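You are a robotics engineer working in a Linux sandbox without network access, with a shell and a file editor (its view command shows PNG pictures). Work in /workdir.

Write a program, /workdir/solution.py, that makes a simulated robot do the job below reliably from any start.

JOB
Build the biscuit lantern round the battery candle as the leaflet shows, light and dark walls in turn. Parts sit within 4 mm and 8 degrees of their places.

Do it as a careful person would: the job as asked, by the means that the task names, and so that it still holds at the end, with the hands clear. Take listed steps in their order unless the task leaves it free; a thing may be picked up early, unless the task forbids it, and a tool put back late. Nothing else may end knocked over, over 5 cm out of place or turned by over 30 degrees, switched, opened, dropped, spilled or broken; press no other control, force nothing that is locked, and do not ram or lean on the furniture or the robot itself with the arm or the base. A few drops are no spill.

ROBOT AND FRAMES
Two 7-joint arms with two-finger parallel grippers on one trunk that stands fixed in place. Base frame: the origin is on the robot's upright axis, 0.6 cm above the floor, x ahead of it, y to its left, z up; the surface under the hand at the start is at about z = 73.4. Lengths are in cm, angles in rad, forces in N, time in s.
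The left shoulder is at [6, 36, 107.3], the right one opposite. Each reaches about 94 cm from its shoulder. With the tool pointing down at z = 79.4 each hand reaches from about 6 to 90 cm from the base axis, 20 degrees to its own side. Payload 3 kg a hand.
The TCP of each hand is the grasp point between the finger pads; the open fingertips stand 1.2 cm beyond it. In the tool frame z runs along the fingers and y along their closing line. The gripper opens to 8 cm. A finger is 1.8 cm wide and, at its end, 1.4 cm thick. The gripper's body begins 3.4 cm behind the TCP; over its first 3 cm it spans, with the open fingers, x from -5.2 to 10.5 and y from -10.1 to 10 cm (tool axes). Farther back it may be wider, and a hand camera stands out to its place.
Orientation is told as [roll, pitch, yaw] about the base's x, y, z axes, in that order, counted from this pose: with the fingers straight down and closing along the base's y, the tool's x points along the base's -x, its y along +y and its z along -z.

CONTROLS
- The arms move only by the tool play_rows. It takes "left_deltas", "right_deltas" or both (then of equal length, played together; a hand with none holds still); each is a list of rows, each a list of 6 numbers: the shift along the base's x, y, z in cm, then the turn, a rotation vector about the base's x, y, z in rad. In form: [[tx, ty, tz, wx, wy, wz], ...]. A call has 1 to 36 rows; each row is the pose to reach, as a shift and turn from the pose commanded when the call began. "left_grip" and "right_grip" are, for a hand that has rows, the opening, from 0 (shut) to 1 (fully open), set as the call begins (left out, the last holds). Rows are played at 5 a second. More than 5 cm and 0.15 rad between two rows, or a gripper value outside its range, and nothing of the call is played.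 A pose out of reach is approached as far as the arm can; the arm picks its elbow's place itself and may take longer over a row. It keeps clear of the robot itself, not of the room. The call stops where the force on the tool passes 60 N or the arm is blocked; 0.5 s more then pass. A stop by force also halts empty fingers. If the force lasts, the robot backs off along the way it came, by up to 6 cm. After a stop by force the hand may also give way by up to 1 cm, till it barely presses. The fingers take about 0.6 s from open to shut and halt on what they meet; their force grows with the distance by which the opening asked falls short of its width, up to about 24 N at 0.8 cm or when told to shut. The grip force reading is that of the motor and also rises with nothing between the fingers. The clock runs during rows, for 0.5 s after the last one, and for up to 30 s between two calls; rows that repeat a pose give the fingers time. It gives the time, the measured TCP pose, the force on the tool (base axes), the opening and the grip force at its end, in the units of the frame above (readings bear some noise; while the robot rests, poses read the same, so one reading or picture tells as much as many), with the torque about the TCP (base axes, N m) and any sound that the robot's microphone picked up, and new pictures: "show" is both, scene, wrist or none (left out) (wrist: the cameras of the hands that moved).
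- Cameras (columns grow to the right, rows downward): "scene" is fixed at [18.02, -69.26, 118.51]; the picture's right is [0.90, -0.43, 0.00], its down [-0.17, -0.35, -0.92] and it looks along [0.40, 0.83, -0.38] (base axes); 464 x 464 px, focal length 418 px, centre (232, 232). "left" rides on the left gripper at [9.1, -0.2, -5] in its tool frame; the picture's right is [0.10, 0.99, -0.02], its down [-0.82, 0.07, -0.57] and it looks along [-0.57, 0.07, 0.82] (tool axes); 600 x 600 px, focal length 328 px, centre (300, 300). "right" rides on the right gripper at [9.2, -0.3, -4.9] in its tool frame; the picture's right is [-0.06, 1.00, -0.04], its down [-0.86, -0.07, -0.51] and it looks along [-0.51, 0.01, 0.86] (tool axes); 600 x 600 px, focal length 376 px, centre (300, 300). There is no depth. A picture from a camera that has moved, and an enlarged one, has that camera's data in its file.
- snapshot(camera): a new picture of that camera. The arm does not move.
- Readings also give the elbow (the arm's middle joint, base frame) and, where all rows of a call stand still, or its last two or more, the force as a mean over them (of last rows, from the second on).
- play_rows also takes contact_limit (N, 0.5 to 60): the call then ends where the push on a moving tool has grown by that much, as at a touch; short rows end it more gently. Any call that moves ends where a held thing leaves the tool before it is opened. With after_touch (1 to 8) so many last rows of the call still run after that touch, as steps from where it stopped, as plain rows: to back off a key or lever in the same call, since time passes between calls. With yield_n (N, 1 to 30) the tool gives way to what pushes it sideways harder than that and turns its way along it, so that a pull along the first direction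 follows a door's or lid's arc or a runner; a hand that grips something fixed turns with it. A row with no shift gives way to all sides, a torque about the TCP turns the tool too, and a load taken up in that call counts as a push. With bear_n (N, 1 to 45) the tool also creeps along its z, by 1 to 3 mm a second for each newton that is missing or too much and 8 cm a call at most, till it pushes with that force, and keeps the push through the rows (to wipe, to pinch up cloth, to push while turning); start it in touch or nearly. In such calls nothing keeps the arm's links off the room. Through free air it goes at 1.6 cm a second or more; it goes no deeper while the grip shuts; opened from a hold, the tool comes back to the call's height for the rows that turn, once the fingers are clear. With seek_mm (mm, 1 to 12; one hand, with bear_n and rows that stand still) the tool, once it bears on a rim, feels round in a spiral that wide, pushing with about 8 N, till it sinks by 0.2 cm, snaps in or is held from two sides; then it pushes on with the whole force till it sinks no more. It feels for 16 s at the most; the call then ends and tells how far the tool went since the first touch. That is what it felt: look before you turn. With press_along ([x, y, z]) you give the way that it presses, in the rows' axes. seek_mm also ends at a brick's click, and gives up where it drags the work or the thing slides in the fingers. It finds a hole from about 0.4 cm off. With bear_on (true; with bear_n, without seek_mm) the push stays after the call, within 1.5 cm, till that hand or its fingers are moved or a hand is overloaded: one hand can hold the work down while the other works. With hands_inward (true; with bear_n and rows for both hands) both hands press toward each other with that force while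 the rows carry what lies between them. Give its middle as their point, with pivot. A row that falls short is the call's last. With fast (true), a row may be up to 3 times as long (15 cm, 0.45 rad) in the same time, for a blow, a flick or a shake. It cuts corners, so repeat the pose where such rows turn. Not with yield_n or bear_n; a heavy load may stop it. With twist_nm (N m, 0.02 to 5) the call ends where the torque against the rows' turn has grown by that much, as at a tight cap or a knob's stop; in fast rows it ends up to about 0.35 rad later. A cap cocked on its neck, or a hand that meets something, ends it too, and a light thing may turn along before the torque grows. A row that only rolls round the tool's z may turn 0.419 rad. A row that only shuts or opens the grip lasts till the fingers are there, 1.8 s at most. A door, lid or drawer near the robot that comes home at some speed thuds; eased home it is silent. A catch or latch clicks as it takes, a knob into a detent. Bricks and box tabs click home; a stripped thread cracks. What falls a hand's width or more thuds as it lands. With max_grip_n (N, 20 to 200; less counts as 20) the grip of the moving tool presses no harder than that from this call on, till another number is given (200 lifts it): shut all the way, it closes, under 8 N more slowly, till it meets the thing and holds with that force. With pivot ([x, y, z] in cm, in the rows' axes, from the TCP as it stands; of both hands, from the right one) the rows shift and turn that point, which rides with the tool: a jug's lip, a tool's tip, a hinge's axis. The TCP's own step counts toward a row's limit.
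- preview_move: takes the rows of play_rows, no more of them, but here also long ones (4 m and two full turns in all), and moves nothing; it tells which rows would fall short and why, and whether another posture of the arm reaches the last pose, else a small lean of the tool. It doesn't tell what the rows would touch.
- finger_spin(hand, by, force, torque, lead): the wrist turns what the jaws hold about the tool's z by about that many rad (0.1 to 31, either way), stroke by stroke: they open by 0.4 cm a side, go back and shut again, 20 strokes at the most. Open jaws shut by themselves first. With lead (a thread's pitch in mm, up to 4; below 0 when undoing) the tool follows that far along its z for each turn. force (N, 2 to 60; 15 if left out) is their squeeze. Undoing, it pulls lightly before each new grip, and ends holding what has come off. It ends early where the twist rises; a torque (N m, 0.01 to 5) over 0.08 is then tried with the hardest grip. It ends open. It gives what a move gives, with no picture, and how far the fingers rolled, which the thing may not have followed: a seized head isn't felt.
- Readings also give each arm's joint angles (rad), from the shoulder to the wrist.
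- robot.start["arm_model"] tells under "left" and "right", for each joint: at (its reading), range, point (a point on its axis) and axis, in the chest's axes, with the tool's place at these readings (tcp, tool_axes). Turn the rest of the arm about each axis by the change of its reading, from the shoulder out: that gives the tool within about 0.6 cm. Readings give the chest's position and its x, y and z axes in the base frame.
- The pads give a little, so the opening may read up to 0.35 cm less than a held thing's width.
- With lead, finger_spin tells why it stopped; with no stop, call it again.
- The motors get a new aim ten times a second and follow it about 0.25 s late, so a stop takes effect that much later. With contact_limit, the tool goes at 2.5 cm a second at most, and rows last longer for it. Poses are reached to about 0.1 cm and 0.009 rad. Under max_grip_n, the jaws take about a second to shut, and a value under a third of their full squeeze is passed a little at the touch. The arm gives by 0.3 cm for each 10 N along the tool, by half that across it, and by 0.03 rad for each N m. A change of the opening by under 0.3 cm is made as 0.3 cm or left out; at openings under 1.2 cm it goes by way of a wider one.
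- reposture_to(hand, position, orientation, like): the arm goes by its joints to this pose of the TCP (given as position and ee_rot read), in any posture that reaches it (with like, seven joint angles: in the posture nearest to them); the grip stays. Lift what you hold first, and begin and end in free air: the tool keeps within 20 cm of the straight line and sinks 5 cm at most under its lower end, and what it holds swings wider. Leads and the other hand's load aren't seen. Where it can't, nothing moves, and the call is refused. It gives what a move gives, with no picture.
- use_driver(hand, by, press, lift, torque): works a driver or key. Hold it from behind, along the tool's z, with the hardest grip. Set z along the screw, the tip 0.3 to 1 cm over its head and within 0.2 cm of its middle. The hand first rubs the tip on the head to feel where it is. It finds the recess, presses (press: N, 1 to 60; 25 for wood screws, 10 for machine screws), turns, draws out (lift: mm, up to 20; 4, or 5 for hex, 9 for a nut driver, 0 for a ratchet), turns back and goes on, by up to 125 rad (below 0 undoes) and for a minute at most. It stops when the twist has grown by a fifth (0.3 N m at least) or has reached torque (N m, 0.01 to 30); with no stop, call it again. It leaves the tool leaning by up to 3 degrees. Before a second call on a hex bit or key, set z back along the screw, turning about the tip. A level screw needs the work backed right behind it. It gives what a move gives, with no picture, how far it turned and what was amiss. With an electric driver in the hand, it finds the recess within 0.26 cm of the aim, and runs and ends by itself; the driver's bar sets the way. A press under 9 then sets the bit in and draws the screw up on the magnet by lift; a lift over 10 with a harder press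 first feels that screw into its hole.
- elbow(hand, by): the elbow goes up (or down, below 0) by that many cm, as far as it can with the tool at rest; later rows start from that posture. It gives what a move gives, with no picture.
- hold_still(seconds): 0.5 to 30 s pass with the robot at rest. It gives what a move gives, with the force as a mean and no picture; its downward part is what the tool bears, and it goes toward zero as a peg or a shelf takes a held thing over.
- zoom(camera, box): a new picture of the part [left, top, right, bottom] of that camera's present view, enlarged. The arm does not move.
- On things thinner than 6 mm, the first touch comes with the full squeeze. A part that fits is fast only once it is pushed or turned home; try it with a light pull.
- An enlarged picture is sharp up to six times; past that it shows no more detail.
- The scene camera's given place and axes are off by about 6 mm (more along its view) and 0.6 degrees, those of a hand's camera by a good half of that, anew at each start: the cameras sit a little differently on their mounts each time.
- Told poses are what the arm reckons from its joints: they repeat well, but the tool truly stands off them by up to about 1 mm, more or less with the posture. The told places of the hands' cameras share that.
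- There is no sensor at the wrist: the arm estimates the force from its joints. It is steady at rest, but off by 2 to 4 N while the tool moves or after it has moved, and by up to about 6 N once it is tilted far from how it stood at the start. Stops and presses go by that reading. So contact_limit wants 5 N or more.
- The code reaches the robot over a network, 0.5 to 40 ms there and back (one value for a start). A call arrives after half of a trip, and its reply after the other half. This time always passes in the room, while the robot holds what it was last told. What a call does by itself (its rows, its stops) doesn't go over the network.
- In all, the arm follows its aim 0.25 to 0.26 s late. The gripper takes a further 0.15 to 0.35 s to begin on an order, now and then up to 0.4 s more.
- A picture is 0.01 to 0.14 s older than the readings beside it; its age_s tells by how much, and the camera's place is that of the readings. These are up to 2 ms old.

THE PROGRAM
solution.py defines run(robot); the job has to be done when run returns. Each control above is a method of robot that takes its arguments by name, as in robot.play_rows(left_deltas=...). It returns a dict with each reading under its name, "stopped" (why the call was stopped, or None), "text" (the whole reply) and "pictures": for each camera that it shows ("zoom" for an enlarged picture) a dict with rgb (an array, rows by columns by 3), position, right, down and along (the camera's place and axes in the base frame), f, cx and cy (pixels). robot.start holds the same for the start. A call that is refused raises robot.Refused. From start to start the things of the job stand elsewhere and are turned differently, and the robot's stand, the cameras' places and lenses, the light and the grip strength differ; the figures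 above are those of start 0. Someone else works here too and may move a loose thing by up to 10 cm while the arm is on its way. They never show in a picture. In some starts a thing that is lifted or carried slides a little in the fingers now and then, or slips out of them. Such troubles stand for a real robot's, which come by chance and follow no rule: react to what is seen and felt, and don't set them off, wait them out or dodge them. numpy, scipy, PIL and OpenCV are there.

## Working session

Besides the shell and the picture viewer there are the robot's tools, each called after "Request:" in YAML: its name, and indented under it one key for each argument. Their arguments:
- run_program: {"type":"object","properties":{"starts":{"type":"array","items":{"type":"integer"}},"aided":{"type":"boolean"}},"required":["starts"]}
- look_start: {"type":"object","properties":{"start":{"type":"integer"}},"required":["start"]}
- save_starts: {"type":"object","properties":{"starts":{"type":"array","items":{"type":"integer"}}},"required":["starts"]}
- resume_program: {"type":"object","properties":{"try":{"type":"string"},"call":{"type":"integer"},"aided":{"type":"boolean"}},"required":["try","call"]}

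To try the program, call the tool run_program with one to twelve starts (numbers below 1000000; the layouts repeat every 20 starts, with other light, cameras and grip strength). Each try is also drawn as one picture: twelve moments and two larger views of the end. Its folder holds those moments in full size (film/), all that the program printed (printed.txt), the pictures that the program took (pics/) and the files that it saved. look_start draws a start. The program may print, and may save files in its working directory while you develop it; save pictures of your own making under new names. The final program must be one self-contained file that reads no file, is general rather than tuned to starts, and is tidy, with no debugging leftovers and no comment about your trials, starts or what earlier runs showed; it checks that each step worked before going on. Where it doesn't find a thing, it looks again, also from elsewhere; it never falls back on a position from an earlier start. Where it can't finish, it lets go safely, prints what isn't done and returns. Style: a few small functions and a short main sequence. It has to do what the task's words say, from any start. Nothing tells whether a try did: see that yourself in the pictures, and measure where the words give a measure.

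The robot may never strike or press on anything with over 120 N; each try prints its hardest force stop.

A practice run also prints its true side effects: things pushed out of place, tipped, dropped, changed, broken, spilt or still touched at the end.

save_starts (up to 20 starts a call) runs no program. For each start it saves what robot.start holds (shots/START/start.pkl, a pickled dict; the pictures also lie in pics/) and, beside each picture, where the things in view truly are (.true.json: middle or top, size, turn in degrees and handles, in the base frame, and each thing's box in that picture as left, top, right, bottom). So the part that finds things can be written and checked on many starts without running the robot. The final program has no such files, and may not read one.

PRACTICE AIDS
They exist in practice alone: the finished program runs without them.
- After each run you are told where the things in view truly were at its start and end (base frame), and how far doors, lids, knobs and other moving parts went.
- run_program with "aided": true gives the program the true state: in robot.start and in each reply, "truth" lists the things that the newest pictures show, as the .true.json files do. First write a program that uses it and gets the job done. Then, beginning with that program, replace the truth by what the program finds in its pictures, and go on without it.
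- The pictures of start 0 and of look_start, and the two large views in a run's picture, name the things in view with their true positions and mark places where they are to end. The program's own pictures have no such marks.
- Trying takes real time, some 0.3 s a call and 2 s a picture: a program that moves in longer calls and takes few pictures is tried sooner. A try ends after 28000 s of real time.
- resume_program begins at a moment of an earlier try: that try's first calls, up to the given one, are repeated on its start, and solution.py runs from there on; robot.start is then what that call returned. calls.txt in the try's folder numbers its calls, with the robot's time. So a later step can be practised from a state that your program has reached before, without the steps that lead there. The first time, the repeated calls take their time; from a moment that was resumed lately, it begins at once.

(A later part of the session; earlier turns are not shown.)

```bash
cd /workdir; cat src/d_find.py src/e_arm.py src/f_setup.py
```

```text
def alike(kind, colours, upness=1.0):
    """How near these colours are to that of the kind, on faces that look up by so much."""
    tone = np.log(colours + 0.02) @ [[0, 1, 0], [1, -1, 1], [0, 0, -1]] + 0.75 * (1 - upness) * X
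    misses = (tone - TONES[kind]) / [0.55, 0.12, 0.14 + 0.12 * abs(TONES[kind][2])]
    return np.exp(-0.5 * np.sum(misses ** 2, axis=-1)).astype(np.float32)


def likeness(kind, shape, pose, views):
    """Share of the part's faces that show in its colour."""
    skin = shape.skin[shape.skin[:, 6] == 0]
    skin = skin[::1 + len(skin) // 300]
    points, normals = moved(pose, skin[:, :3]), skin[:, 3:6] @ pose[:3, :3].T
    met, seen = 0, 1e-9
    for view in views:
        sight, pixels = view.pose[:3, 3] - points, view.project(points)
        area = np.maximum(np.sum(normals * sight, axis=1), 0) / norm(sight, axis=1) ** 3 * view.shows(pixels)
        met, seen = met + area @ alike(kind, view.colours(pixels), normals[:, 2:]), seen + area.sum()
    return met / seen


class Survey:
    """Pictures laid over each other on level sheets above the board; things are sharp on the sheet at their height."""
    CELL = np.array([0.2, 0.2, 0.4])

    def __init__(self, views, board):
        self.views, self.board = views, board
        self.grid = np.mgrid[-140:115, -200:200, 0:1].T[0].swapaxes(0, 1) * self.CELL
        self.sheet, self.stain = functools.cache(self.sheet), functools.cache(self.stain)

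    def sheet(self, level):
        """Mean colours, and mean strength of edges in each of eight directions."""
        points = moved(self.board, self.grid + level * self.CELL * Z)
        colours, field, cover = 0, 0, 1e-12
        for view in self.views:
            pixels = view.project(points)
            weight = view.shows(pixels) / np.sum((points - view.pose[:3, 3]) ** 2, axis=2) ** 2
            field = field + weight * view.edge_field(pixels, 0.07)
            colours, cover = colours + weight[..., None] * np.sqrt(view.colours(pixels)), cover + weight
        edges = [(field / cover * np.exp(-1j * angle)).real.astype(np.float32) for angle in circle(8)]
        return (colours / cover[..., None]) ** 2, edges

    def stain(self, level, kind):
        return alike(kind, self.sheet(level)[0])

    def match(self, kind, shape, rest):
        """How well the part's top outline and colour are met at each cell, with the part posed as rest."""
        point, along, _ = shape.outline(rest, 500 * Z)
        along = along @ rest[:3, :3].T
        edges = np.c_[moved(rest, point) / self.CELL, np.arctan2(along[:, 1], along[:, 0]) * 8 / np.pi]
        faces = moved(rest, shape.skin[shape.skin[:, 3:6] @ rest[2, :3] > 0.4, :3]) / self.CELL
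        edges, faces = (np.rint(np.random.default_rng(0).permutation(a)[:n]).astype(int) for a, n in ((edges, 60), (faces, 20)))
        outline = sum(np.roll(self.sheet(level)[1][way % 8], (-i, -j), (0, 1)) for i, j, level, way in edges)
        colour = sum(np.roll(self.stain(level, kind), (-i, -j), (0, 1)) for i, j, level in faces)
        return outline / len(edges) * np.sqrt(colour / len(faces))

    def peaks(self, kind, shape, rests, count):
        """The best poses, one for a place, from among the rests at each cell."""
        scores = np.array([self.match(kind, shape, rest) for rest in rests])
        best = scores.max(axis=0)
        order = np.argsort(-(best * (best == ndimage.maximum_filter(best, 7))).ravel())[:count]
        return [(best[i, j], self.board @ frame(self.grid[i, j]) @ rests[scores[:, i, j].argmax()])
                for i, j in zip(*np.unravel_index(order, best.shape))]


def rests(kind, shape, table, fallen):
    """Ways in which a part stands or leans on the board's edge, or else lies, with its middle over the origin."""
    if kind == "base":
        ways = [(0, circle(12) / 6, [0])]
    elif kind == "roof":
        ways = [(0.2, circle(24), [table, 0])] if fallen else [(0, circle(12) / 6, [0])]
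    elif kind in FLAT:
        ways = [(np.pi / 2, circle(36), [table, 0, 0.8, 1.5])] if fallen else [(0, circle(24) / 2, [0])]
    elif fallen:
        ways = [(tilt, circle(12), [table, 0, 1.6]) for tilt in (0.3, 0.7, np.pi / 2, 1.9, 2.4)]
        ways += [(tilt, [0], np.arange(table, 3.5, 0.4)) for tilt in (0, np.pi)]
    else:
        ways = [(0, [0], [table, 0]), (0.3, circle(4), [table]), (0.6, circle(4), [table])]
    turned = [(spun(heading) @ spun(tilt, X) @ frame(-shape.middle), ground)
              for tilt, headings, grounds in ways for heading in headings for ground in grounds]
    return [raised(pose, ground - moved(pose, shape.corners)[:, 2].min()) for pose, ground in turned]


def level_outlines(views, middle):
    """Points, round the middle, on the outlines of whatever stands there: bent edges on which the views agree."""
    grid, found = np.mgrid[-14:14:0.2, -14:14:0.2, 0:1].T[0] + middle, []
    for height in np.arange(0.4, 11, 0.4):
        field = np.mean([view.edge_field(view.project(grid + height * Z), 0.03) for view in views], axis=0)
        lines, count = ndimage.label(abs(field) > 0.6, np.ones((3, 3)))
        length, *way = (ndimage.sum_labels(a, lines, range(count + 1)) for a in (abs(field), field.real, field.imag))
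        found.append(grid[(lines > 0) & ((length - np.hypot(*way))[lines] > 8)] + height * Z)
    return np.vstack(found)


# ---------------------------------------------------------------- the arms

FINGER = Shape(box((-0.9, 0, -0.7), (0.9, 1.4, 1.2)), box((-1, 0.2, -3.4), (1, 2.4, -0.7)), spacing=0.8)
PALM = Shape(box((-2.3, -10.2, -5), (2.3, 10.2, -3.4)), box((-5.4, -1.8, -8), (-2.3, 1.8, -3.9)), spacing=0.95)
WRIST = Shape(box((-3.2, -10.2, -9.7), (3.2, 10.2, -5)), disc(5, -28, -9.7, 8), spacing=2.5)
CAMERA = Shape(box((-1.9, -2, -3.4), (2.5, 2, 1.1)), box((-6, -0.8, -5), (-1.9, 0.8, -1)), spacing=1.0)
TOUCH = 0.3


class Arm:
    """One arm with its gripper and hand camera."""

    def __init__(self, robot, side):
        self.robot, self.side, self.sign = robot, side, 1 if side == "left" else -1
        self.model = {key: np.array(value) for key, value in robot.start["arm_model"][side].items()}
        self.chest = np.array(robot.start["chest position"])
        self.shoulder = self.chest + self.model["point"][0]
        self.home = frame(self.shoulder + [36, 8 * self.sign, 0]) @ DOWN
        self.read(robot.start)
        picture = robot.start["pictures"][side]
        camera = frame(picture["position"])
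        camera[:3, :3] = np.transpose([picture["right"], picture["down"], picture["along"]])
        self.mount = inv(self.pose) @ frame(camera[:3, 3], turn_of(camera))
        self.f, self.width, self.white = picture["f"], len(picture["rgb"]), np.full(3, 180.0)
        self.aim, self.other, self.held, self.hold = self.pose, None, None, None
        self.rng = np.random.default_rng(0)

    def read(self, reply):
        turn = Rotation.from_euler("xyz", reply[self.side + "_ee_rot"]).as_rotvec()
        self.pose = frame(reply[self.side + "_position"], turn) @ DOWN
        self.joints = np.array(reply[self.side + "_joint angles"])
        self.gap, self.squeeze = reply[self.side + "_finger_gap"], reply[self.side + "_finger_force"]

    def points(self, gap):
        """Points all over the hand, in the tool's frame."""
        finger = FINGER.points + gap / 2 * Y
        return np.vstack([finger, finger * [1, -1, 1], PALM.points, WRIST.points, CAMERA.points + self.mount[:3, 3]])

    def screen(self, pose, gap):
        finger = FINGER.triangles + gap / 2 * Y
        return moved(pose, np.vstack([finger, finger * [1, -1, 1], PALM.triangles, WRIST.triangles]))

    def bearing(self, point):
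        return np.arctan2(point[..., 1] - self.shoulder[1], point[..., 0] - self.shoulder[0])

    def split(self, pose):
        """Place, lean and heading of the tool; the heading is counted within the wrist's range."""
        lean = swing(-Z, pose[..., :3, 2])
        middle = self.bearing(pose[..., :3, 3] - 20 * pose[..., :3, 2]) + self.sign * self.model["range"][6].mean()
        heading = (turn_of(frame(turn=-lean) @ pose @ DOWN)[..., 2] - middle + np.pi) % (2 * np.pi) - np.pi + middle
        return np.concatenate([pose[..., :3, 3], lean, heading[..., None]], axis=-1)

    def forward(self, joints):
        """Tool poses, and the joints' axes and places, for rows of joint angles."""
        pose, axes, points = frame(np.tile(self.chest, (len(joints), 1))), [], []
        for angle, axis, point in zip((joints - self.model["at"]).T, unit(self.model["axis"]), self.model["point"]):
            axes.append(pose[:, :3, :3] @ axis)
            points.append(moved(pose, [point])[:, 0])
            pose = pose @ frame(point, angle[:, None] * axis) @ frame(-point)
        tool = frame(self.model["tcp"])
        tool[:3, :3] = self.model["tool_axes"].T
        return pose @ tool, np.array(axes), np.array(points)

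    def solve(self, poses):
        """Which poses are reached, elbow up and with room to spare, and points along the arm in each of them."""
        low, high = (self.model["range"] + [0.2, -0.2]).T
        low[3] = 0.85
        bearing = self.bearing(poses[:, :3, 3])
        joints = np.tile([0, 0.4, 0, 1.7, 0, 1.0, 0], (len(poses), 1))
        joints[:, 0], joints[:, 6] = -self.sign * bearing, self.sign * (self.split(poses)[:, 6] - bearing)
        for _ in range(18):
            pose, axes, points = self.forward(joints)
            error = np.c_[(poses - pose)[:, :3, 3] / 30, turn_of(poses @ inv(pose))]
            jacobian = np.concatenate([np.cross(axes, pose[:, :3, 3] - points) / 30, axes], axis=2).transpose(1, 2, 0)
            jacobian[:, :, 2] *= 0.3
            back = jacobian.transpose(0, 2, 1)
            change = (back @ np.linalg.solve(jacobian @ back + 0.003 * np.eye(6), error[..., None]))[..., 0]
            joints = np.clip(joints + np.clip(change, -0.4, 0.4) * [1, 1, 0.3, 1, 1, 1, 1], low, high)
        hand = moved(poses, [[0, 0, -15], [0, 7, -6], [0, -7, -6], [7, 0, -6], [0, 0, 0]])
        limbs = np.concatenate([np.linspace(points[3], points[5], 6, axis=1), hand], axis=1)
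        return norm(error, axis=1) < 0.003, limbs, joints

    def forearm(self, joints):
        """Points on the underside of the forearm and wrist, for rows of joint angles."""
        _, axes, points = self.forward(joints)
        sides = np.stack([unit(points[3] - points[5]), axes[5]], axis=1)
        return points[5][:, None] + np.mgrid[-2:24:2.5, -12:13:3].reshape(2, -1).T @ sides - 6 * Z

    def path(self, stops, pace):
        """Poses, one for each row, from the first stop through the others at up to pace cm a row."""
        stops, rows = self.split(np.array(stops)), []
        for start, way in zip(stops, np.diff(stops, axis=0)):
            count = int(np.ceil(max(0.1, norm(way[:3]) / pace, (norm(way[3:6]) + abs(way[6])) / 0.14)))
            rows += [start + way * (i + 1) / count for i in range(count)]
        rows = np.array(rows)
        return frame(rows[:, :3], rows[:, 3:6]) @ spun(rows[:, 6]) @ DOWN

    def play(self, goals, pace, **options):
        """Go through the goals; gives the reason why they were not reached, or None."""
        for _ in range(4):
            reason = self.play_once(goals, pace, **options)
            if not (reason and "left the tool" in reason and (not self.held or self.feel() > TOUCH)):
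                break
        return reason

    def play_once(self, goals, pace, gap=None, **options):
        poses = self.path([self.aim, *goals], pace)
        if gap is not None:
            options[self.side + "_grip"] = float(np.clip(gap / 8, 0, 1))
        for rows in np.array_split(poses, (len(poses) + 35) // 36):
            deltas = np.c_[(rows - self.aim)[:, :3, 3], turn_of(rows @ inv(self.aim))]
            reply = self.robot.play_rows(**{self.side + "_deltas": deltas.tolist()}, **options)
            self.read(reply)
            if self.held:
                self.held.pose = self.pose @ self.hold
            miss = twist_of(inv(rows[-1]) @ self.pose)
            if reply["stopped"] or norm(miss[:3]) > 0.5 or norm(miss[3:]) > 0.04:
                self.aim = self.pose
                return reply["stopped"] or "it fell short"
            self.aim = rows[-1] @ frame(0.2 * miss[:3], 0.2 * miss[3:])
        return None

    def move(self, *goals, pace=4.0, **options):
        reason = self.play(goals, pace, **options)
        if reason:
            raise Trouble(f"the {self.side} arm stopped: {reason}")

    def jaws(self, gap):
        rows = {self.side + "_deltas": [[0] * 6], self.side + "_grip": float(min(gap / 8, 1))}
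        self.read(self.robot.play_rows(**rows))

    def feel(self):
        """Mean squeeze of the jaws once they have come to rest."""
        forces = []
        for _ in range(4):
            self.read(self.robot.hold_still(seconds=0.5))
            forces.append(self.squeeze)
        return np.mean(forces[1:])

    def pinch(self, width, once):
        """Grip with a few newtons; gives whether the jaws bear on something of about this width.

        Jaws that stall more than half a millimetre from the opening asked squeeze hard, which crushes biscuit.
        A change of 0.22 cm is made as 0.3 cm, so they bear on the part without being asked to pass its width.
        With once, the first hold is kept, since the part would topple if it were let go."""
        if width < 1:
            return self.pinch_thin(width, once)
        self.jaws(width + (0.46 if once else 0.55))
        firm = int(once)
        for _ in range(8):
            self.jaws(self.gap - 0.3)
            self.jaws(self.gap - 0.22)
            firm += self.feel() > (0.6 if once else 0.9)
            if firm == 2 or self.gap < 0.94 * width - 0.2:
                break
            self.jaws(self.gap + 0.5)
        return firm == 2

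    def poise(self, width):
        """The jaws move by whole millimetres: stir them till they stand where that takes them just past a thin part."""
        for stir in range(60):
            if abs((self.gap - max(width - 0.015, 0.59)) % 0.1 - 0.066) > 0.013 + 0.0003 * stir:
                self.jaws(self.rng.uniform(0.85, 0.95) if self.gap > 1.03 else self.rng.uniform(1.1, 1.19))
            elif self.gap < 1.3:
                self.jaws(1.6)
            else:
                return

    def pinch_thin(self, width, once):
        for enough in [TOUCH] * 2 if once else [1.0, 0.8, 0.6, 0.5, 0.4]:
            self.poise(width)
            self.feel()
            self.jaws(max(width - 0.015, 0.57))
            if self.feel() > enough:
                return True
            self.jaws(1.15)
            self.jaws(0.95)
        return False

    def picture(self, target=None, radius=None):
        """The hand camera's whole view, or an enlarged one of a ball round the target."""
        camera, window = self.pose @ self.mount, [0, 0, self.width, self.width]
        if target is not None:
            local = moved(inv(camera), [target])[0]
            half = int(np.clip(radius * norm(local) / local[2] ** 2 * self.f, self.width / 12, self.width / 2))
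            u, v = np.clip(local[:2] / local[2] * self.f + self.width / 2, half, self.width - half).astype(int).tolist()
            window = [u - half, v - half, u + half, v + half]
        picture = self.robot.zoom(camera=self.side, box=window)["pictures"]["zoom"]
        return View(picture, camera, self.white, [arm.screen(arm.pose, arm.gap) for arm in (self, self.other)])

    def facing(self, target, turned, distance):
        """Poses, turned so from pointing down, in which the camera sees the target clear of the fingers."""
        return frame(target) @ turned @ DOWN @ frame(-self.mount[:3, 3] - distance * unit(Z - 0.38 * X))

    def vantage(self, target, heading, distance, lean=0.0):
        """Reachable pose that shows the target to the camera; the tool leans outward as far as it has to."""
        across = np.cross(unit((target - self.shoulder) * [1, 1, 0]), Z)
        poses = self.facing(target, spun(np.arange(lean, 1.0, 0.1), across) @ spun(heading), distance)
        return poses[np.argmax(self.solve(poses)[0])]

    def park(self):
        """Go aside, and take the elbow-up posture again if the arm has strayed from it."""
        if norm(self.aim - self.home) > 1:
            self.play([raised(self.aim, max(0, self.home[2, 3] - self.aim[2, 3] - 8))], 4)
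            if self.play([self.home], 4) or abs(self.joints[2]) > 0.4:
                self.reposture(self.home)

    def reposture(self, pose):
        angles = Rotation.from_matrix((pose @ DOWN)[:3, :3]).as_euler("xyz")
        with contextlib.suppress(self.robot.Refused):
            self.read(self.robot.reposture_to(hand=self.side, position=pose[:3, 3].tolist(),
                                              orientation=angles.tolist(), like=self.solve(pose[None])[2][0].tolist()))
            self.aim = self.pose


# ---------------------------------------------------------------- finding the base and truing the cameras

def spot_base(view, height):
    """How well the white double ring of the base shows on a level plane at this height, where, and how large."""
    cell, best = 0.25, (0, None, 1)
    ground = np.stack(np.meshgrid(np.arange(30, 105, cell), np.arange(-45, 50, cell), height, indexing="ij"), -1)[:, :, 0]
    pixels = view.project(ground)
    blue = ndimage.gaussian_filter(view.colours(pixels)[..., 2] * view.shows(pixels), 1.2)
    spread = np.sqrt(ndimage.uniform_filter(blue ** 2, 61) - ndimage.uniform_filter(blue, 61) ** 2 + 0.002)
    radius = np.hypot(*np.mgrid[-30:31, -30:31]) * cell
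    for size in np.arange(0.84, 1.13, 0.02):
        pattern = np.interp(radius / size, [1.5, 2.1, 2.7, 3.5, 4.2, 4.8, 5.5, 6.5], [0, 0.8, 0, 0, 1, 0.6, 1, 0])
        score = cv2.filter2D(blue, -1, (pattern - pattern.mean()) / pattern.std() / pattern.size) / spread
        best = max(best, (score.max(), ground.reshape(-1, 3)[score.argmax()], size), key=lambda found: found[0])
    return best


def seek_base(arms):
    """Rough place of the base's rails, from one outlook after another till they show clearly."""
    for ahead, aside, heading in (50, 26, 0.5), (56, 12, 0.1), (48, 30, 0), (62, 24, 1.0):
        found = []
        for arm in arms:
            arm.other.park()
            arm.move(frame([ahead, arm.sign * aside, 108], -arm.sign * heading * Z) @ DOWN)
            found.append(spot_base(arm.picture(), TABLE + 4))
        score, place, _ = max(found, key=lambda spot: spot[0])
        if score > 0.6:
            return place
    raise Trouble("the base was not found")


def sight_base(view, shape, height):
    """Pose of a base of scale 1 that fits this picture, or None."""
    score, place, size = spot_base(view, height)
    if score < 0.4:
        return None
    place = view.pose[:3, 3] + (place - view.pose[:3, 3]) / size
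    give = np.diag([0.4, 0.4, 0, 0.01, 0.01, 0.07])
    give[:3, 2] = 0.03 * (place - view.pose[:3, 3])
    starts = frame(place - 2.6 * Z) @ spun(np.radians([-24, -12, 0, 12, 24]))
    pose, quality = max((fit(shape, start, [view], give) for start in starts), key=lambda found: found[1])
    pose, quality = fit(shape, max(pose @ spun(circle(6)), key=np.trace), [view], give)
    return pose if quality > 0.6 else None


def sight_all_round(arm, shape, place):
    """(Arm, tool pose, base as the camera sees it) from several sides; the rails also give the camera's white."""
    rails = moved(spun(circle(6)), [[5.45, y, RAIL] for y in range(-2, 3)]).reshape(-1, 3)
    sightings, whites = [], []
    arm.other.park()
    for heading, distance, lean in (1.2, 25, 0), (0, 42, 0), (0, 30, 0.55), (0, 23, 0), (-1.5, 36, 0.4), (-2.9, 25, 0):
        arm.play([arm.vantage(place, arm.bearing(place) + arm.sign * heading, distance, lean)] * 3, pace=4)
        view = arm.picture(place - Z, 11)
        pose = sight_base(view, shape, place[2])
        if pose is not None:
            sightings.append((arm, arm.pose, inv(view.pose) @ pose))
            whites.append(view.colours(view.project(moved(pose, rails))) * view.white)
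    if len(sightings) < 3:
        raise Trouble("the base does not show clearly")
    arm.white = np.percentile(np.vstack(whites), 75, axis=0)
    return sightings


def true_up(arms, sightings):
    """Pose and scale of the base on which the sightings agree once the cameras' mounts are corrected."""
    def errors(x):
        mounts = {arm: arm.mount @ frame(fix[:3], fix[3:]) for arm, fix in zip(arms, x[5:].reshape(2, 6))}
        misses = [twist_of(inv(frame(x[:3], x[3] * Z)) @ tool @ mounts[arm] @ frame(seen[:3, 3] * x[4], turn_of(seen)))
                  for arm, tool, seen in sightings]
        return np.r_[np.ravel(misses / np.repeat([0.03, 0.0015], 3)), x[5:] / np.repeat([0.3, 0.006] * 2, 3)]

    arm, tool, seen = sightings[0]
    start = np.r_[twist_of(tool @ arm.mount @ seen)[[0, 1, 2, 5]], 1, np.zeros(12)]
    x = optimize.least_squares(errors, start, loss="soft_l1", f_scale=1.5, x_scale="jac").x
    if np.percentile(abs(errors(x)), 85) > 6:
        raise Trouble("the views of the base do not agree")
    for arm, fix in zip(arms, x[5:].reshape(2, 6)):
        arm.mount = arm.mount @ frame(fix[:3], fix[3:])
    return frame(x[:3], x[3] * Z), x[4]
```

```bash
cd /workdir; cat src/g_bench.py src/h_plan.py
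```

```text
# ---------------------------------------------------------------- what stands where

STILL, SLIDING = np.diag([0.1, 0.1, 0.04, 0.01, 0.01, 0.03]), np.diag([0.2, 0.2, 0.02, 0.001, 0.001, 0.03])
LEANING = np.diag([0.25, 0.25, 0.15, 0.1, 0.1, 0.08])


class Bench:
    """The two arms, the board, the parts that lie loose or are built in, and what was seen beside the board."""

    def __init__(self, arms):
        place, shape = seek_base(arms), Shape(*SOLIDS["base"])
        sightings = [seen for arm in arms[::-1] for seen in sight_all_round(arm, shape, place)]
        self.board, self.scale = true_up(arms, sightings)
        self.shapes = {kind: Shape(*[solid * self.scale for solid in solids]) for kind, solids in SOLIDS.items()}
        self.holders, self.base = self.thing("holders", self.board), self.thing("base", self.board)
        self.arms, self.built, self.loose = arms, [self.base], []
        self.surveys, self.clutter, self.failed_grips = 0, np.zeros((0, 3)), []

    def thing(self, kind, pose):
        return Thing(kind, self.shapes[kind], pose)

    def without(self, *things):
        return [thing for thing in [self.holders] + self.built + self.loose if thing not in things]

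    def missing(self):
        return list((Counter(STEPS) - Counter(thing.kind for thing in self.without())).elements())

    def wants(self, part):
        """Whether such a part is still missing and its place is not that of a known thing."""
        return part.kind in self.missing() and not any(overlap(part, thing) for thing in self.without())

    def beyond(self, places):
        """How far places, in the board's frame, lie beyond its front or rear edge, and beyond its sides."""
        return abs(places[..., :2] - BOARD_MIDDLE * self.scale) - BOARD_HALF * self.scale

    def refit(self, thing, views, give, tries=1, least=0.42):
        """Put the thing's model where the views show it; gives how well they do, or 0 if they do not."""
        screens = [moved(near.pose, near.shape.triangles) for near in self.without(thing)
                   if norm(near.middle - thing.middle) < near.shape.radius + 14]
        rng, quality = np.random.default_rng(0), -1
        for spread in [0] + [1.5] * (tries - 1):
            found = fit(thing.shape, nudged(thing.pose, give @ rng.normal(0, spread, 6)), views, give, screens)
            if found[1] > quality + 0.02:
                pose, quality = found
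            if quality > 0.7:
                break
        colour = likeness(thing.kind, thing.shape, pose, views)
        if quality < (least if colour > 0.1 else 0.6):
            return 0
        change = pose @ inv(thing.pose)
        for rider in self.built[self.built.index(thing):] if thing in self.built else [thing]:
            rider.pose = change @ rider.pose
        return quality * (colour + 1e-3) ** 0.3

    def detect(self, views, guesses):
        """Add the missing parts that the views show clearly to the loose ones; gives those that are in doubt."""
        sheets, known, tried = Survey(views, self.board), list(self.loose), []
        fresh = [(0.3, part) for part in guesses]
        for fallen in False, True:
            for kind, count in Counter(self.missing()).items():
                poses = rests(kind, self.shapes[kind], -BOARD_THICKNESS * self.scale, fallen)
                fresh += [(score, self.thing(kind, pose))
                          for score, pose in sheets.peaks(kind, self.shapes[kind], poses, 3 + 3 * count)]
            while fresh:
                score, part = fresh.pop()
                near = sorted(views, key=lambda view: (not view.shows(view.project(part.middle)),
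                                                       norm(view.pose[:3, 3] - part.middle)))
                standing = part.pose[2, 2] > 0.999 and part.shape.radius > 3.2
                tried.append((self.refit(part, near[:4], 1.5 * SLIDING if standing else LEANING), score, part))
            self.loose = list(known)
            for merit, _, part in sorted(tried, key=lambda entry: -entry[0]):
                if merit > (0.4 if part.pose[2, 2] > 0.85 else 0.55) and self.wants(part):
                    self.loose.append(part)
        return [part for *_, part in sorted(tried, key=lambda entry: -entry[0] - entry[1])]


def overlap(part, thing):
    """Whether much of the part lies inside the thing."""
    points, skin = moved(inv(thing.pose) @ part.pose, part.shape.points[::10]), thing.shape.skin
    distance, nearest = cKDTree(skin[:, :3]).query(points)
    outward = np.sum((points - skin[nearest, :3]) * skin[nearest, 3:6], axis=1)
    inside = (distance < 1) & (outward < 0.3 * distance - 0.15)
    centred = norm(part.middle - thing.middle) < 0.5 and thing.kind != "roof"
    return centred or np.mean(inside) > 0.08 or np.mean(distance < 0.25) > 0.55


class Relief:
    """Height of the bench at each place: near to what it is, padded, and wide of all that may stand off the board."""
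    CELL, HALF = 0.2, 300

    def __init__(self, bench, things):
        self.board = bench.board
        self.places = (np.indices((2 * self.HALF,) * 2).transpose(1, 2, 0) - self.HALF) * self.CELL
        beyond = bench.beyond(self.places)
        self.outside = beyond.max(axis=2)
        ground = np.where(self.outside < 0.2, 0, -BOARD_THICKNESS * bench.scale)
        tops = np.full(ground.shape, -9.0)
        np.maximum.at(tops, *self.cells(bench.clutter - 0.4 * Z))
        tops = ndimage.maximum_filter(tops, 5)
        for thing in things:
            np.maximum.at(tops, *self.cells(moved(thing.pose, thing.shape.points)))
        behind = np.interp(beyond[..., 0] * (self.places[..., 0] > 0), [1, 6, 8], [-1.4, 6, 27])
        beside = np.where(beyond[..., 1] > 2.5, 8.5, -9)
        self.near = np.maximum(ground + 0.1, ndimage.maximum_filter(tops, 3) + 0.2)
        self.padded = np.maximum(ground, ndimage.maximum_filter(tops, 11) + 0.6)
        self.wide = np.max([self.padded, behind, beside], axis=0)

    def cells(self, points):
        x, y, z = np.moveaxis(moved(inv(self.board), points), -1, 0)
        return tuple(np.clip(a / self.CELL + self.HALF + 0.5, 0, 2 * self.HALF - 1).astype(int) for a in (x, y)), z

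    def rise(self, points):
        """How far the points have to rise to be well clear of everything."""
        cells, height = self.cells(points)
        return (self.wide[cells] - height).max(axis=-1)

    def strain(self, poses, points):
        """How far the points have to rise, in each pose, to be just clear, and how awkward the pose is then."""
        cells, height = self.cells(moved(poses, points))
        rise = (self.near[cells] - height).max(axis=1, initial=0)
        crowding = sum(np.sqrt(np.clip(level[cells] - height - rise[:, None], 0, 1).mean(axis=1))
                       for level in (self.padded, self.wide))
        return rise, 0.5 * rise + 2 * crowding + 1.2 * np.arccos(np.clip(-poses[:, 2, 2], -1, 1))

    def reached(self, arm, poses):
        """Which poses the arm reaches with its forearm clear."""
        reached, _, joints = arm.solve(poses)
        cells, height = self.cells(arm.forearm(joints))
        return reached & (height > self.padded[cells]).all(axis=1)

    def free_spots(self, radius):
        """Poses, in the board's frame, at the most open places on its front half."""
        room = np.minimum(ndimage.distance_transform_edt(self.near < 0.5) * self.CELL, 1 - self.outside)
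        room = room * (self.places[..., 0] < 0)
        room = (room * (room == ndimage.maximum_filter(room, 25))).ravel()
        spots = []
        for index in np.argsort(-room)[:200]:
            place = np.r_[self.places.reshape(-1, 2)[index], 0]
            if room[index] >= min(room.max(), radius + 2) and all(norm(place - spot) > 4 for spot in spots):
                spots.append(place)
        return frame(spots[:4])


# ---------------------------------------------------------------- planning

PITCHES = np.radians([0, 10, -10, 20, -20, 28, -28, 36, -36, 45, -45, 55, -55])
OPENING, LETTING_GO = 1.0, 0.6


@dataclass
class Site:
    """Where a part is to go: poses on the thing that bears it, how deep it goes in, how far it may slide home."""
    bearer: Thing
    seats: np.ndarray
    depth: float = 0.0
    slide: float = 0.1

    def holds(self, part):
        """Whether the part sits in one of the seats."""
        middle = frame(part.shape.middle)
        misses = inv(self.bearer.pose @ self.seats @ middle) @ part.pose @ middle
        return np.any((norm(misses[:, :3, 3], axis=1) < 0.35) & (abs(turn_of(misses)) < [0.1, 0.1, 0.132]).all(axis=1))


def site_for(bench, kind):
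    bearer, offset, headings, depth, slide = SEATS[kind]
    bearer = next(thing for thing in bench.built if thing.kind == bearer)
    seats = spun(headings + turn_of(inv(bearer.pose) @ bench.base.pose)[2]) @ frame(offset * bench.scale)
    if kind in FLAT:
        seats = np.vstack([seats @ spun(np.pi / 2), seats @ spun(-np.pi / 2)])
    taken = [inv(bearer.pose) @ thing.pose for thing in bench.built if thing.kind == kind]
    free = [all(norm((seat - pose)[:3, 3]) > 2 for pose in taken) for seat in seats]
    return Site(bearer, seats[free], depth * bench.scale, slide)


def rest_sites(bench, part):
    """Open places on the board for setting the part down, best first: upright, or lying with its foot outward."""
    relief, sites = Relief(bench, bench.without(*[arm.held for arm in bench.arms])), []
    spots = relief.free_spots(part.shape.radius)
    upright, lying = spun(circle(12)), spun([0, 0.5, -0.5]) @ spun(-np.pi / 2, Y) @ spun(circle(2) + np.pi / 2)[:, None]
    for ways in [lying, upright] if part.kind == "crescent" else [upright, lying][:1 + (part.kind in FLAT)]:
        ways = ways.reshape(-1, 4, 4) @ frame(-part.shape.middle)
        seats = spots[:, None] @ raised(ways, -moved(ways, part.shape.corners)[..., 2].min(axis=1))
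        stands = part.kind in FLAT and ways[0, 2, 2] > 0.5
        sites.append(Site(bench.holders, seats.reshape(-1, 4, 4), slide=0.1 if stands else 0.6))
    return sites


def width_of(part, tool):
    """Width of the part where it is gripped, along that axis of its own on which the jaws close."""
    corners = part.shape.corners[part.shape.corners[:, 2] > (2 * DECK if part.kind == "roof" else -1)]
    return np.ptp(corners[:, np.argmax(abs(tool[:3, 1] @ part.pose[:3, :3]))])


def best_ending(arm, relief, site, holds, costs, width):
    """(Cost, index of the hold, seat) of the easiest way to bring a part so held to one of the site's seats."""
    ends = site.bearer.pose @ site.seats[:, None] @ inv(holds)
    rise, cost = np.swapaxes([relief.strain(tools, arm.points(width + LETTING_GO)) for tools in ends], 0, 1)
    cost = cost + costs + 0.08 * abs(arm.split(ends)[..., 6] - arm.bearing(ends[..., :3, 3]))
    options = np.argwhere((rise <= site.slide) & (ends[..., 2, 2] < -0.35))
    options = options[np.argsort(cost[tuple(options.T)])]
    for first in range(0, len(options), 200):
        batch = options[first:first + 200]
        for seat, hold in batch[relief.reached(arm, ends[tuple(batch.T)])]:
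            return cost[seat, hold], hold, site.seats[seat]
    return np.inf, None, None


def plan(bench, part, site, ignored=()):
    """(Cost, arm, tool pose for the grip, seat) of the easiest way to take the part to the site, or None."""
    relief, routes = Relief(bench, bench.without(part, *ignored)), []
    for arm, (height, slack, headings) in itertools.product(bench.arms, GRIPS[part.kind]):
        tools = part.pose @ frame(height * bench.scale * Z) @ spun(headings)[:, None] @ DOWN @ spun(PITCHES, Y)
        tools = tools[(tools[..., 2, 2] < -0.5) & (abs(tools[..., 2, 1]) < 0.25)]
        if len(tools) == 0 or arm.sign * part.middle[1] < -22:
            continue
        width = width_of(part, tools[0])
        rise, costs = relief.strain(tools, arm.points(width + OPENING))
        tools = raised(tools, rise)
        costs += 0.08 * abs(arm.split(tools)[:, 6] - arm.bearing(part.middle)) - 0.01 * arm.sign * part.middle[1]
        costs += abs(tools[:, 2, 1]) + 2 * (headings is EDGES)
        for failed in bench.failed_grips:
            costs += 3 * (norm((tools - failed)[:, :3, 3], axis=1) < 2) * (abs(tools[:, :3, 1] @ failed[:3, 1]) > 0.9)
        free = (rise <= slack) & relief.reached(arm, tools)
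        if free.any():
            cost, index, seat = best_ending(arm, relief, site, inv(tools[free]) @ part.pose, costs[free], width)
            routes += [(cost, arm, tools[free][index], seat)] * (index is not None)
    return min(routes, key=lambda route: route[0], default=None)


def blocker(bench, part, site):
    """One of the fewest loose neighbours without which the part could be taken to the site, or None."""
    near = [other for other in bench.loose if 0 < norm(other.middle - part.middle) < 14]
    near.sort(key=lambda other: norm(other.middle - part.middle))
    for count in 1, 2, 3:
        for others in itertools.combinations(near[:5], count):
            if plan(bench, part, site, others):
                return others[0]
    return None


def hemmed_in(bench, part):
    """Whether the part would be hard to take at its turn, with the lantern's walls and roof standing by then."""
    future, earlier = copy.copy(bench), STEPS[:STEPS.index(part.kind)]
    future.built, future.loose = [bench.base], [other for other in bench.loose if other.kind not in earlier]
    for kind in earlier:
        site = site_for(future, kind)
        future.built.append(bench.thing(kind, site.bearer.pose @ site.seats[0]))
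    route = plan(future, part, site_for(future, part.kind), future.loose)
    return route is None or route[0] > 2.2


def outlook(bench, arm, part, end, hold):
    """Pose from which the other arm, well clear of this one, best sees the part on its way into the seat."""
    watcher, pose = arm.other, raised(end, 2) @ hold
    target, points = moved(pose, [part.shape.middle])[0], moved(pose, part.shape.edges[::8, 0])
    headings = watcher.sign * np.radians(np.arange(-95, 40, 15))
    turned = (spun(headings)[:, None] @ spun([-0.45, -0.7], Y)).reshape(-1, 4, 4)
    poses = np.vstack([watcher.facing(target, turned, distance) for distance in (36, 43, 50, 58)] + [[watcher.home]])
    reached, limbs, _ = watcher.solve(poses)
    worker = arm.solve(arm.path([arm.aim, raised(end, 12), end], 4))[1].reshape(-1, 3)
    apart = cKDTree(worker).query(np.concatenate([limbs, (2 * limbs + limbs[-1]) / 3], axis=1))[0].min(axis=1)
    screens = np.vstack([arm.screen(end, width_of(part, part.pose @ inv(hold))) + 2 * Z]
                        + [moved(thing.pose, thing.shape.triangles) for thing in bench.without(part) if "wall" in thing.kind])
    eyes, own = (poses @ watcher.mount)[:, :3, 3], unit((end @ arm.mount)[:3, 3] - target)
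    worth = np.array([np.mean(~hidden(eye, points, screens)) for eye in eyes]) + 0.05
    worth *= (0.3 + norm(np.cross(unit(eyes - target), own), axis=1)) / np.sqrt(norm(eyes - target, axis=1))
    worth *= reached & (apart > 19) & (poses[:, 2, 3] > bench.board[2, 3] + 22)
    return poses[np.argmax(worth[:-1])] if worth[:-1].any() else watcher.home
```

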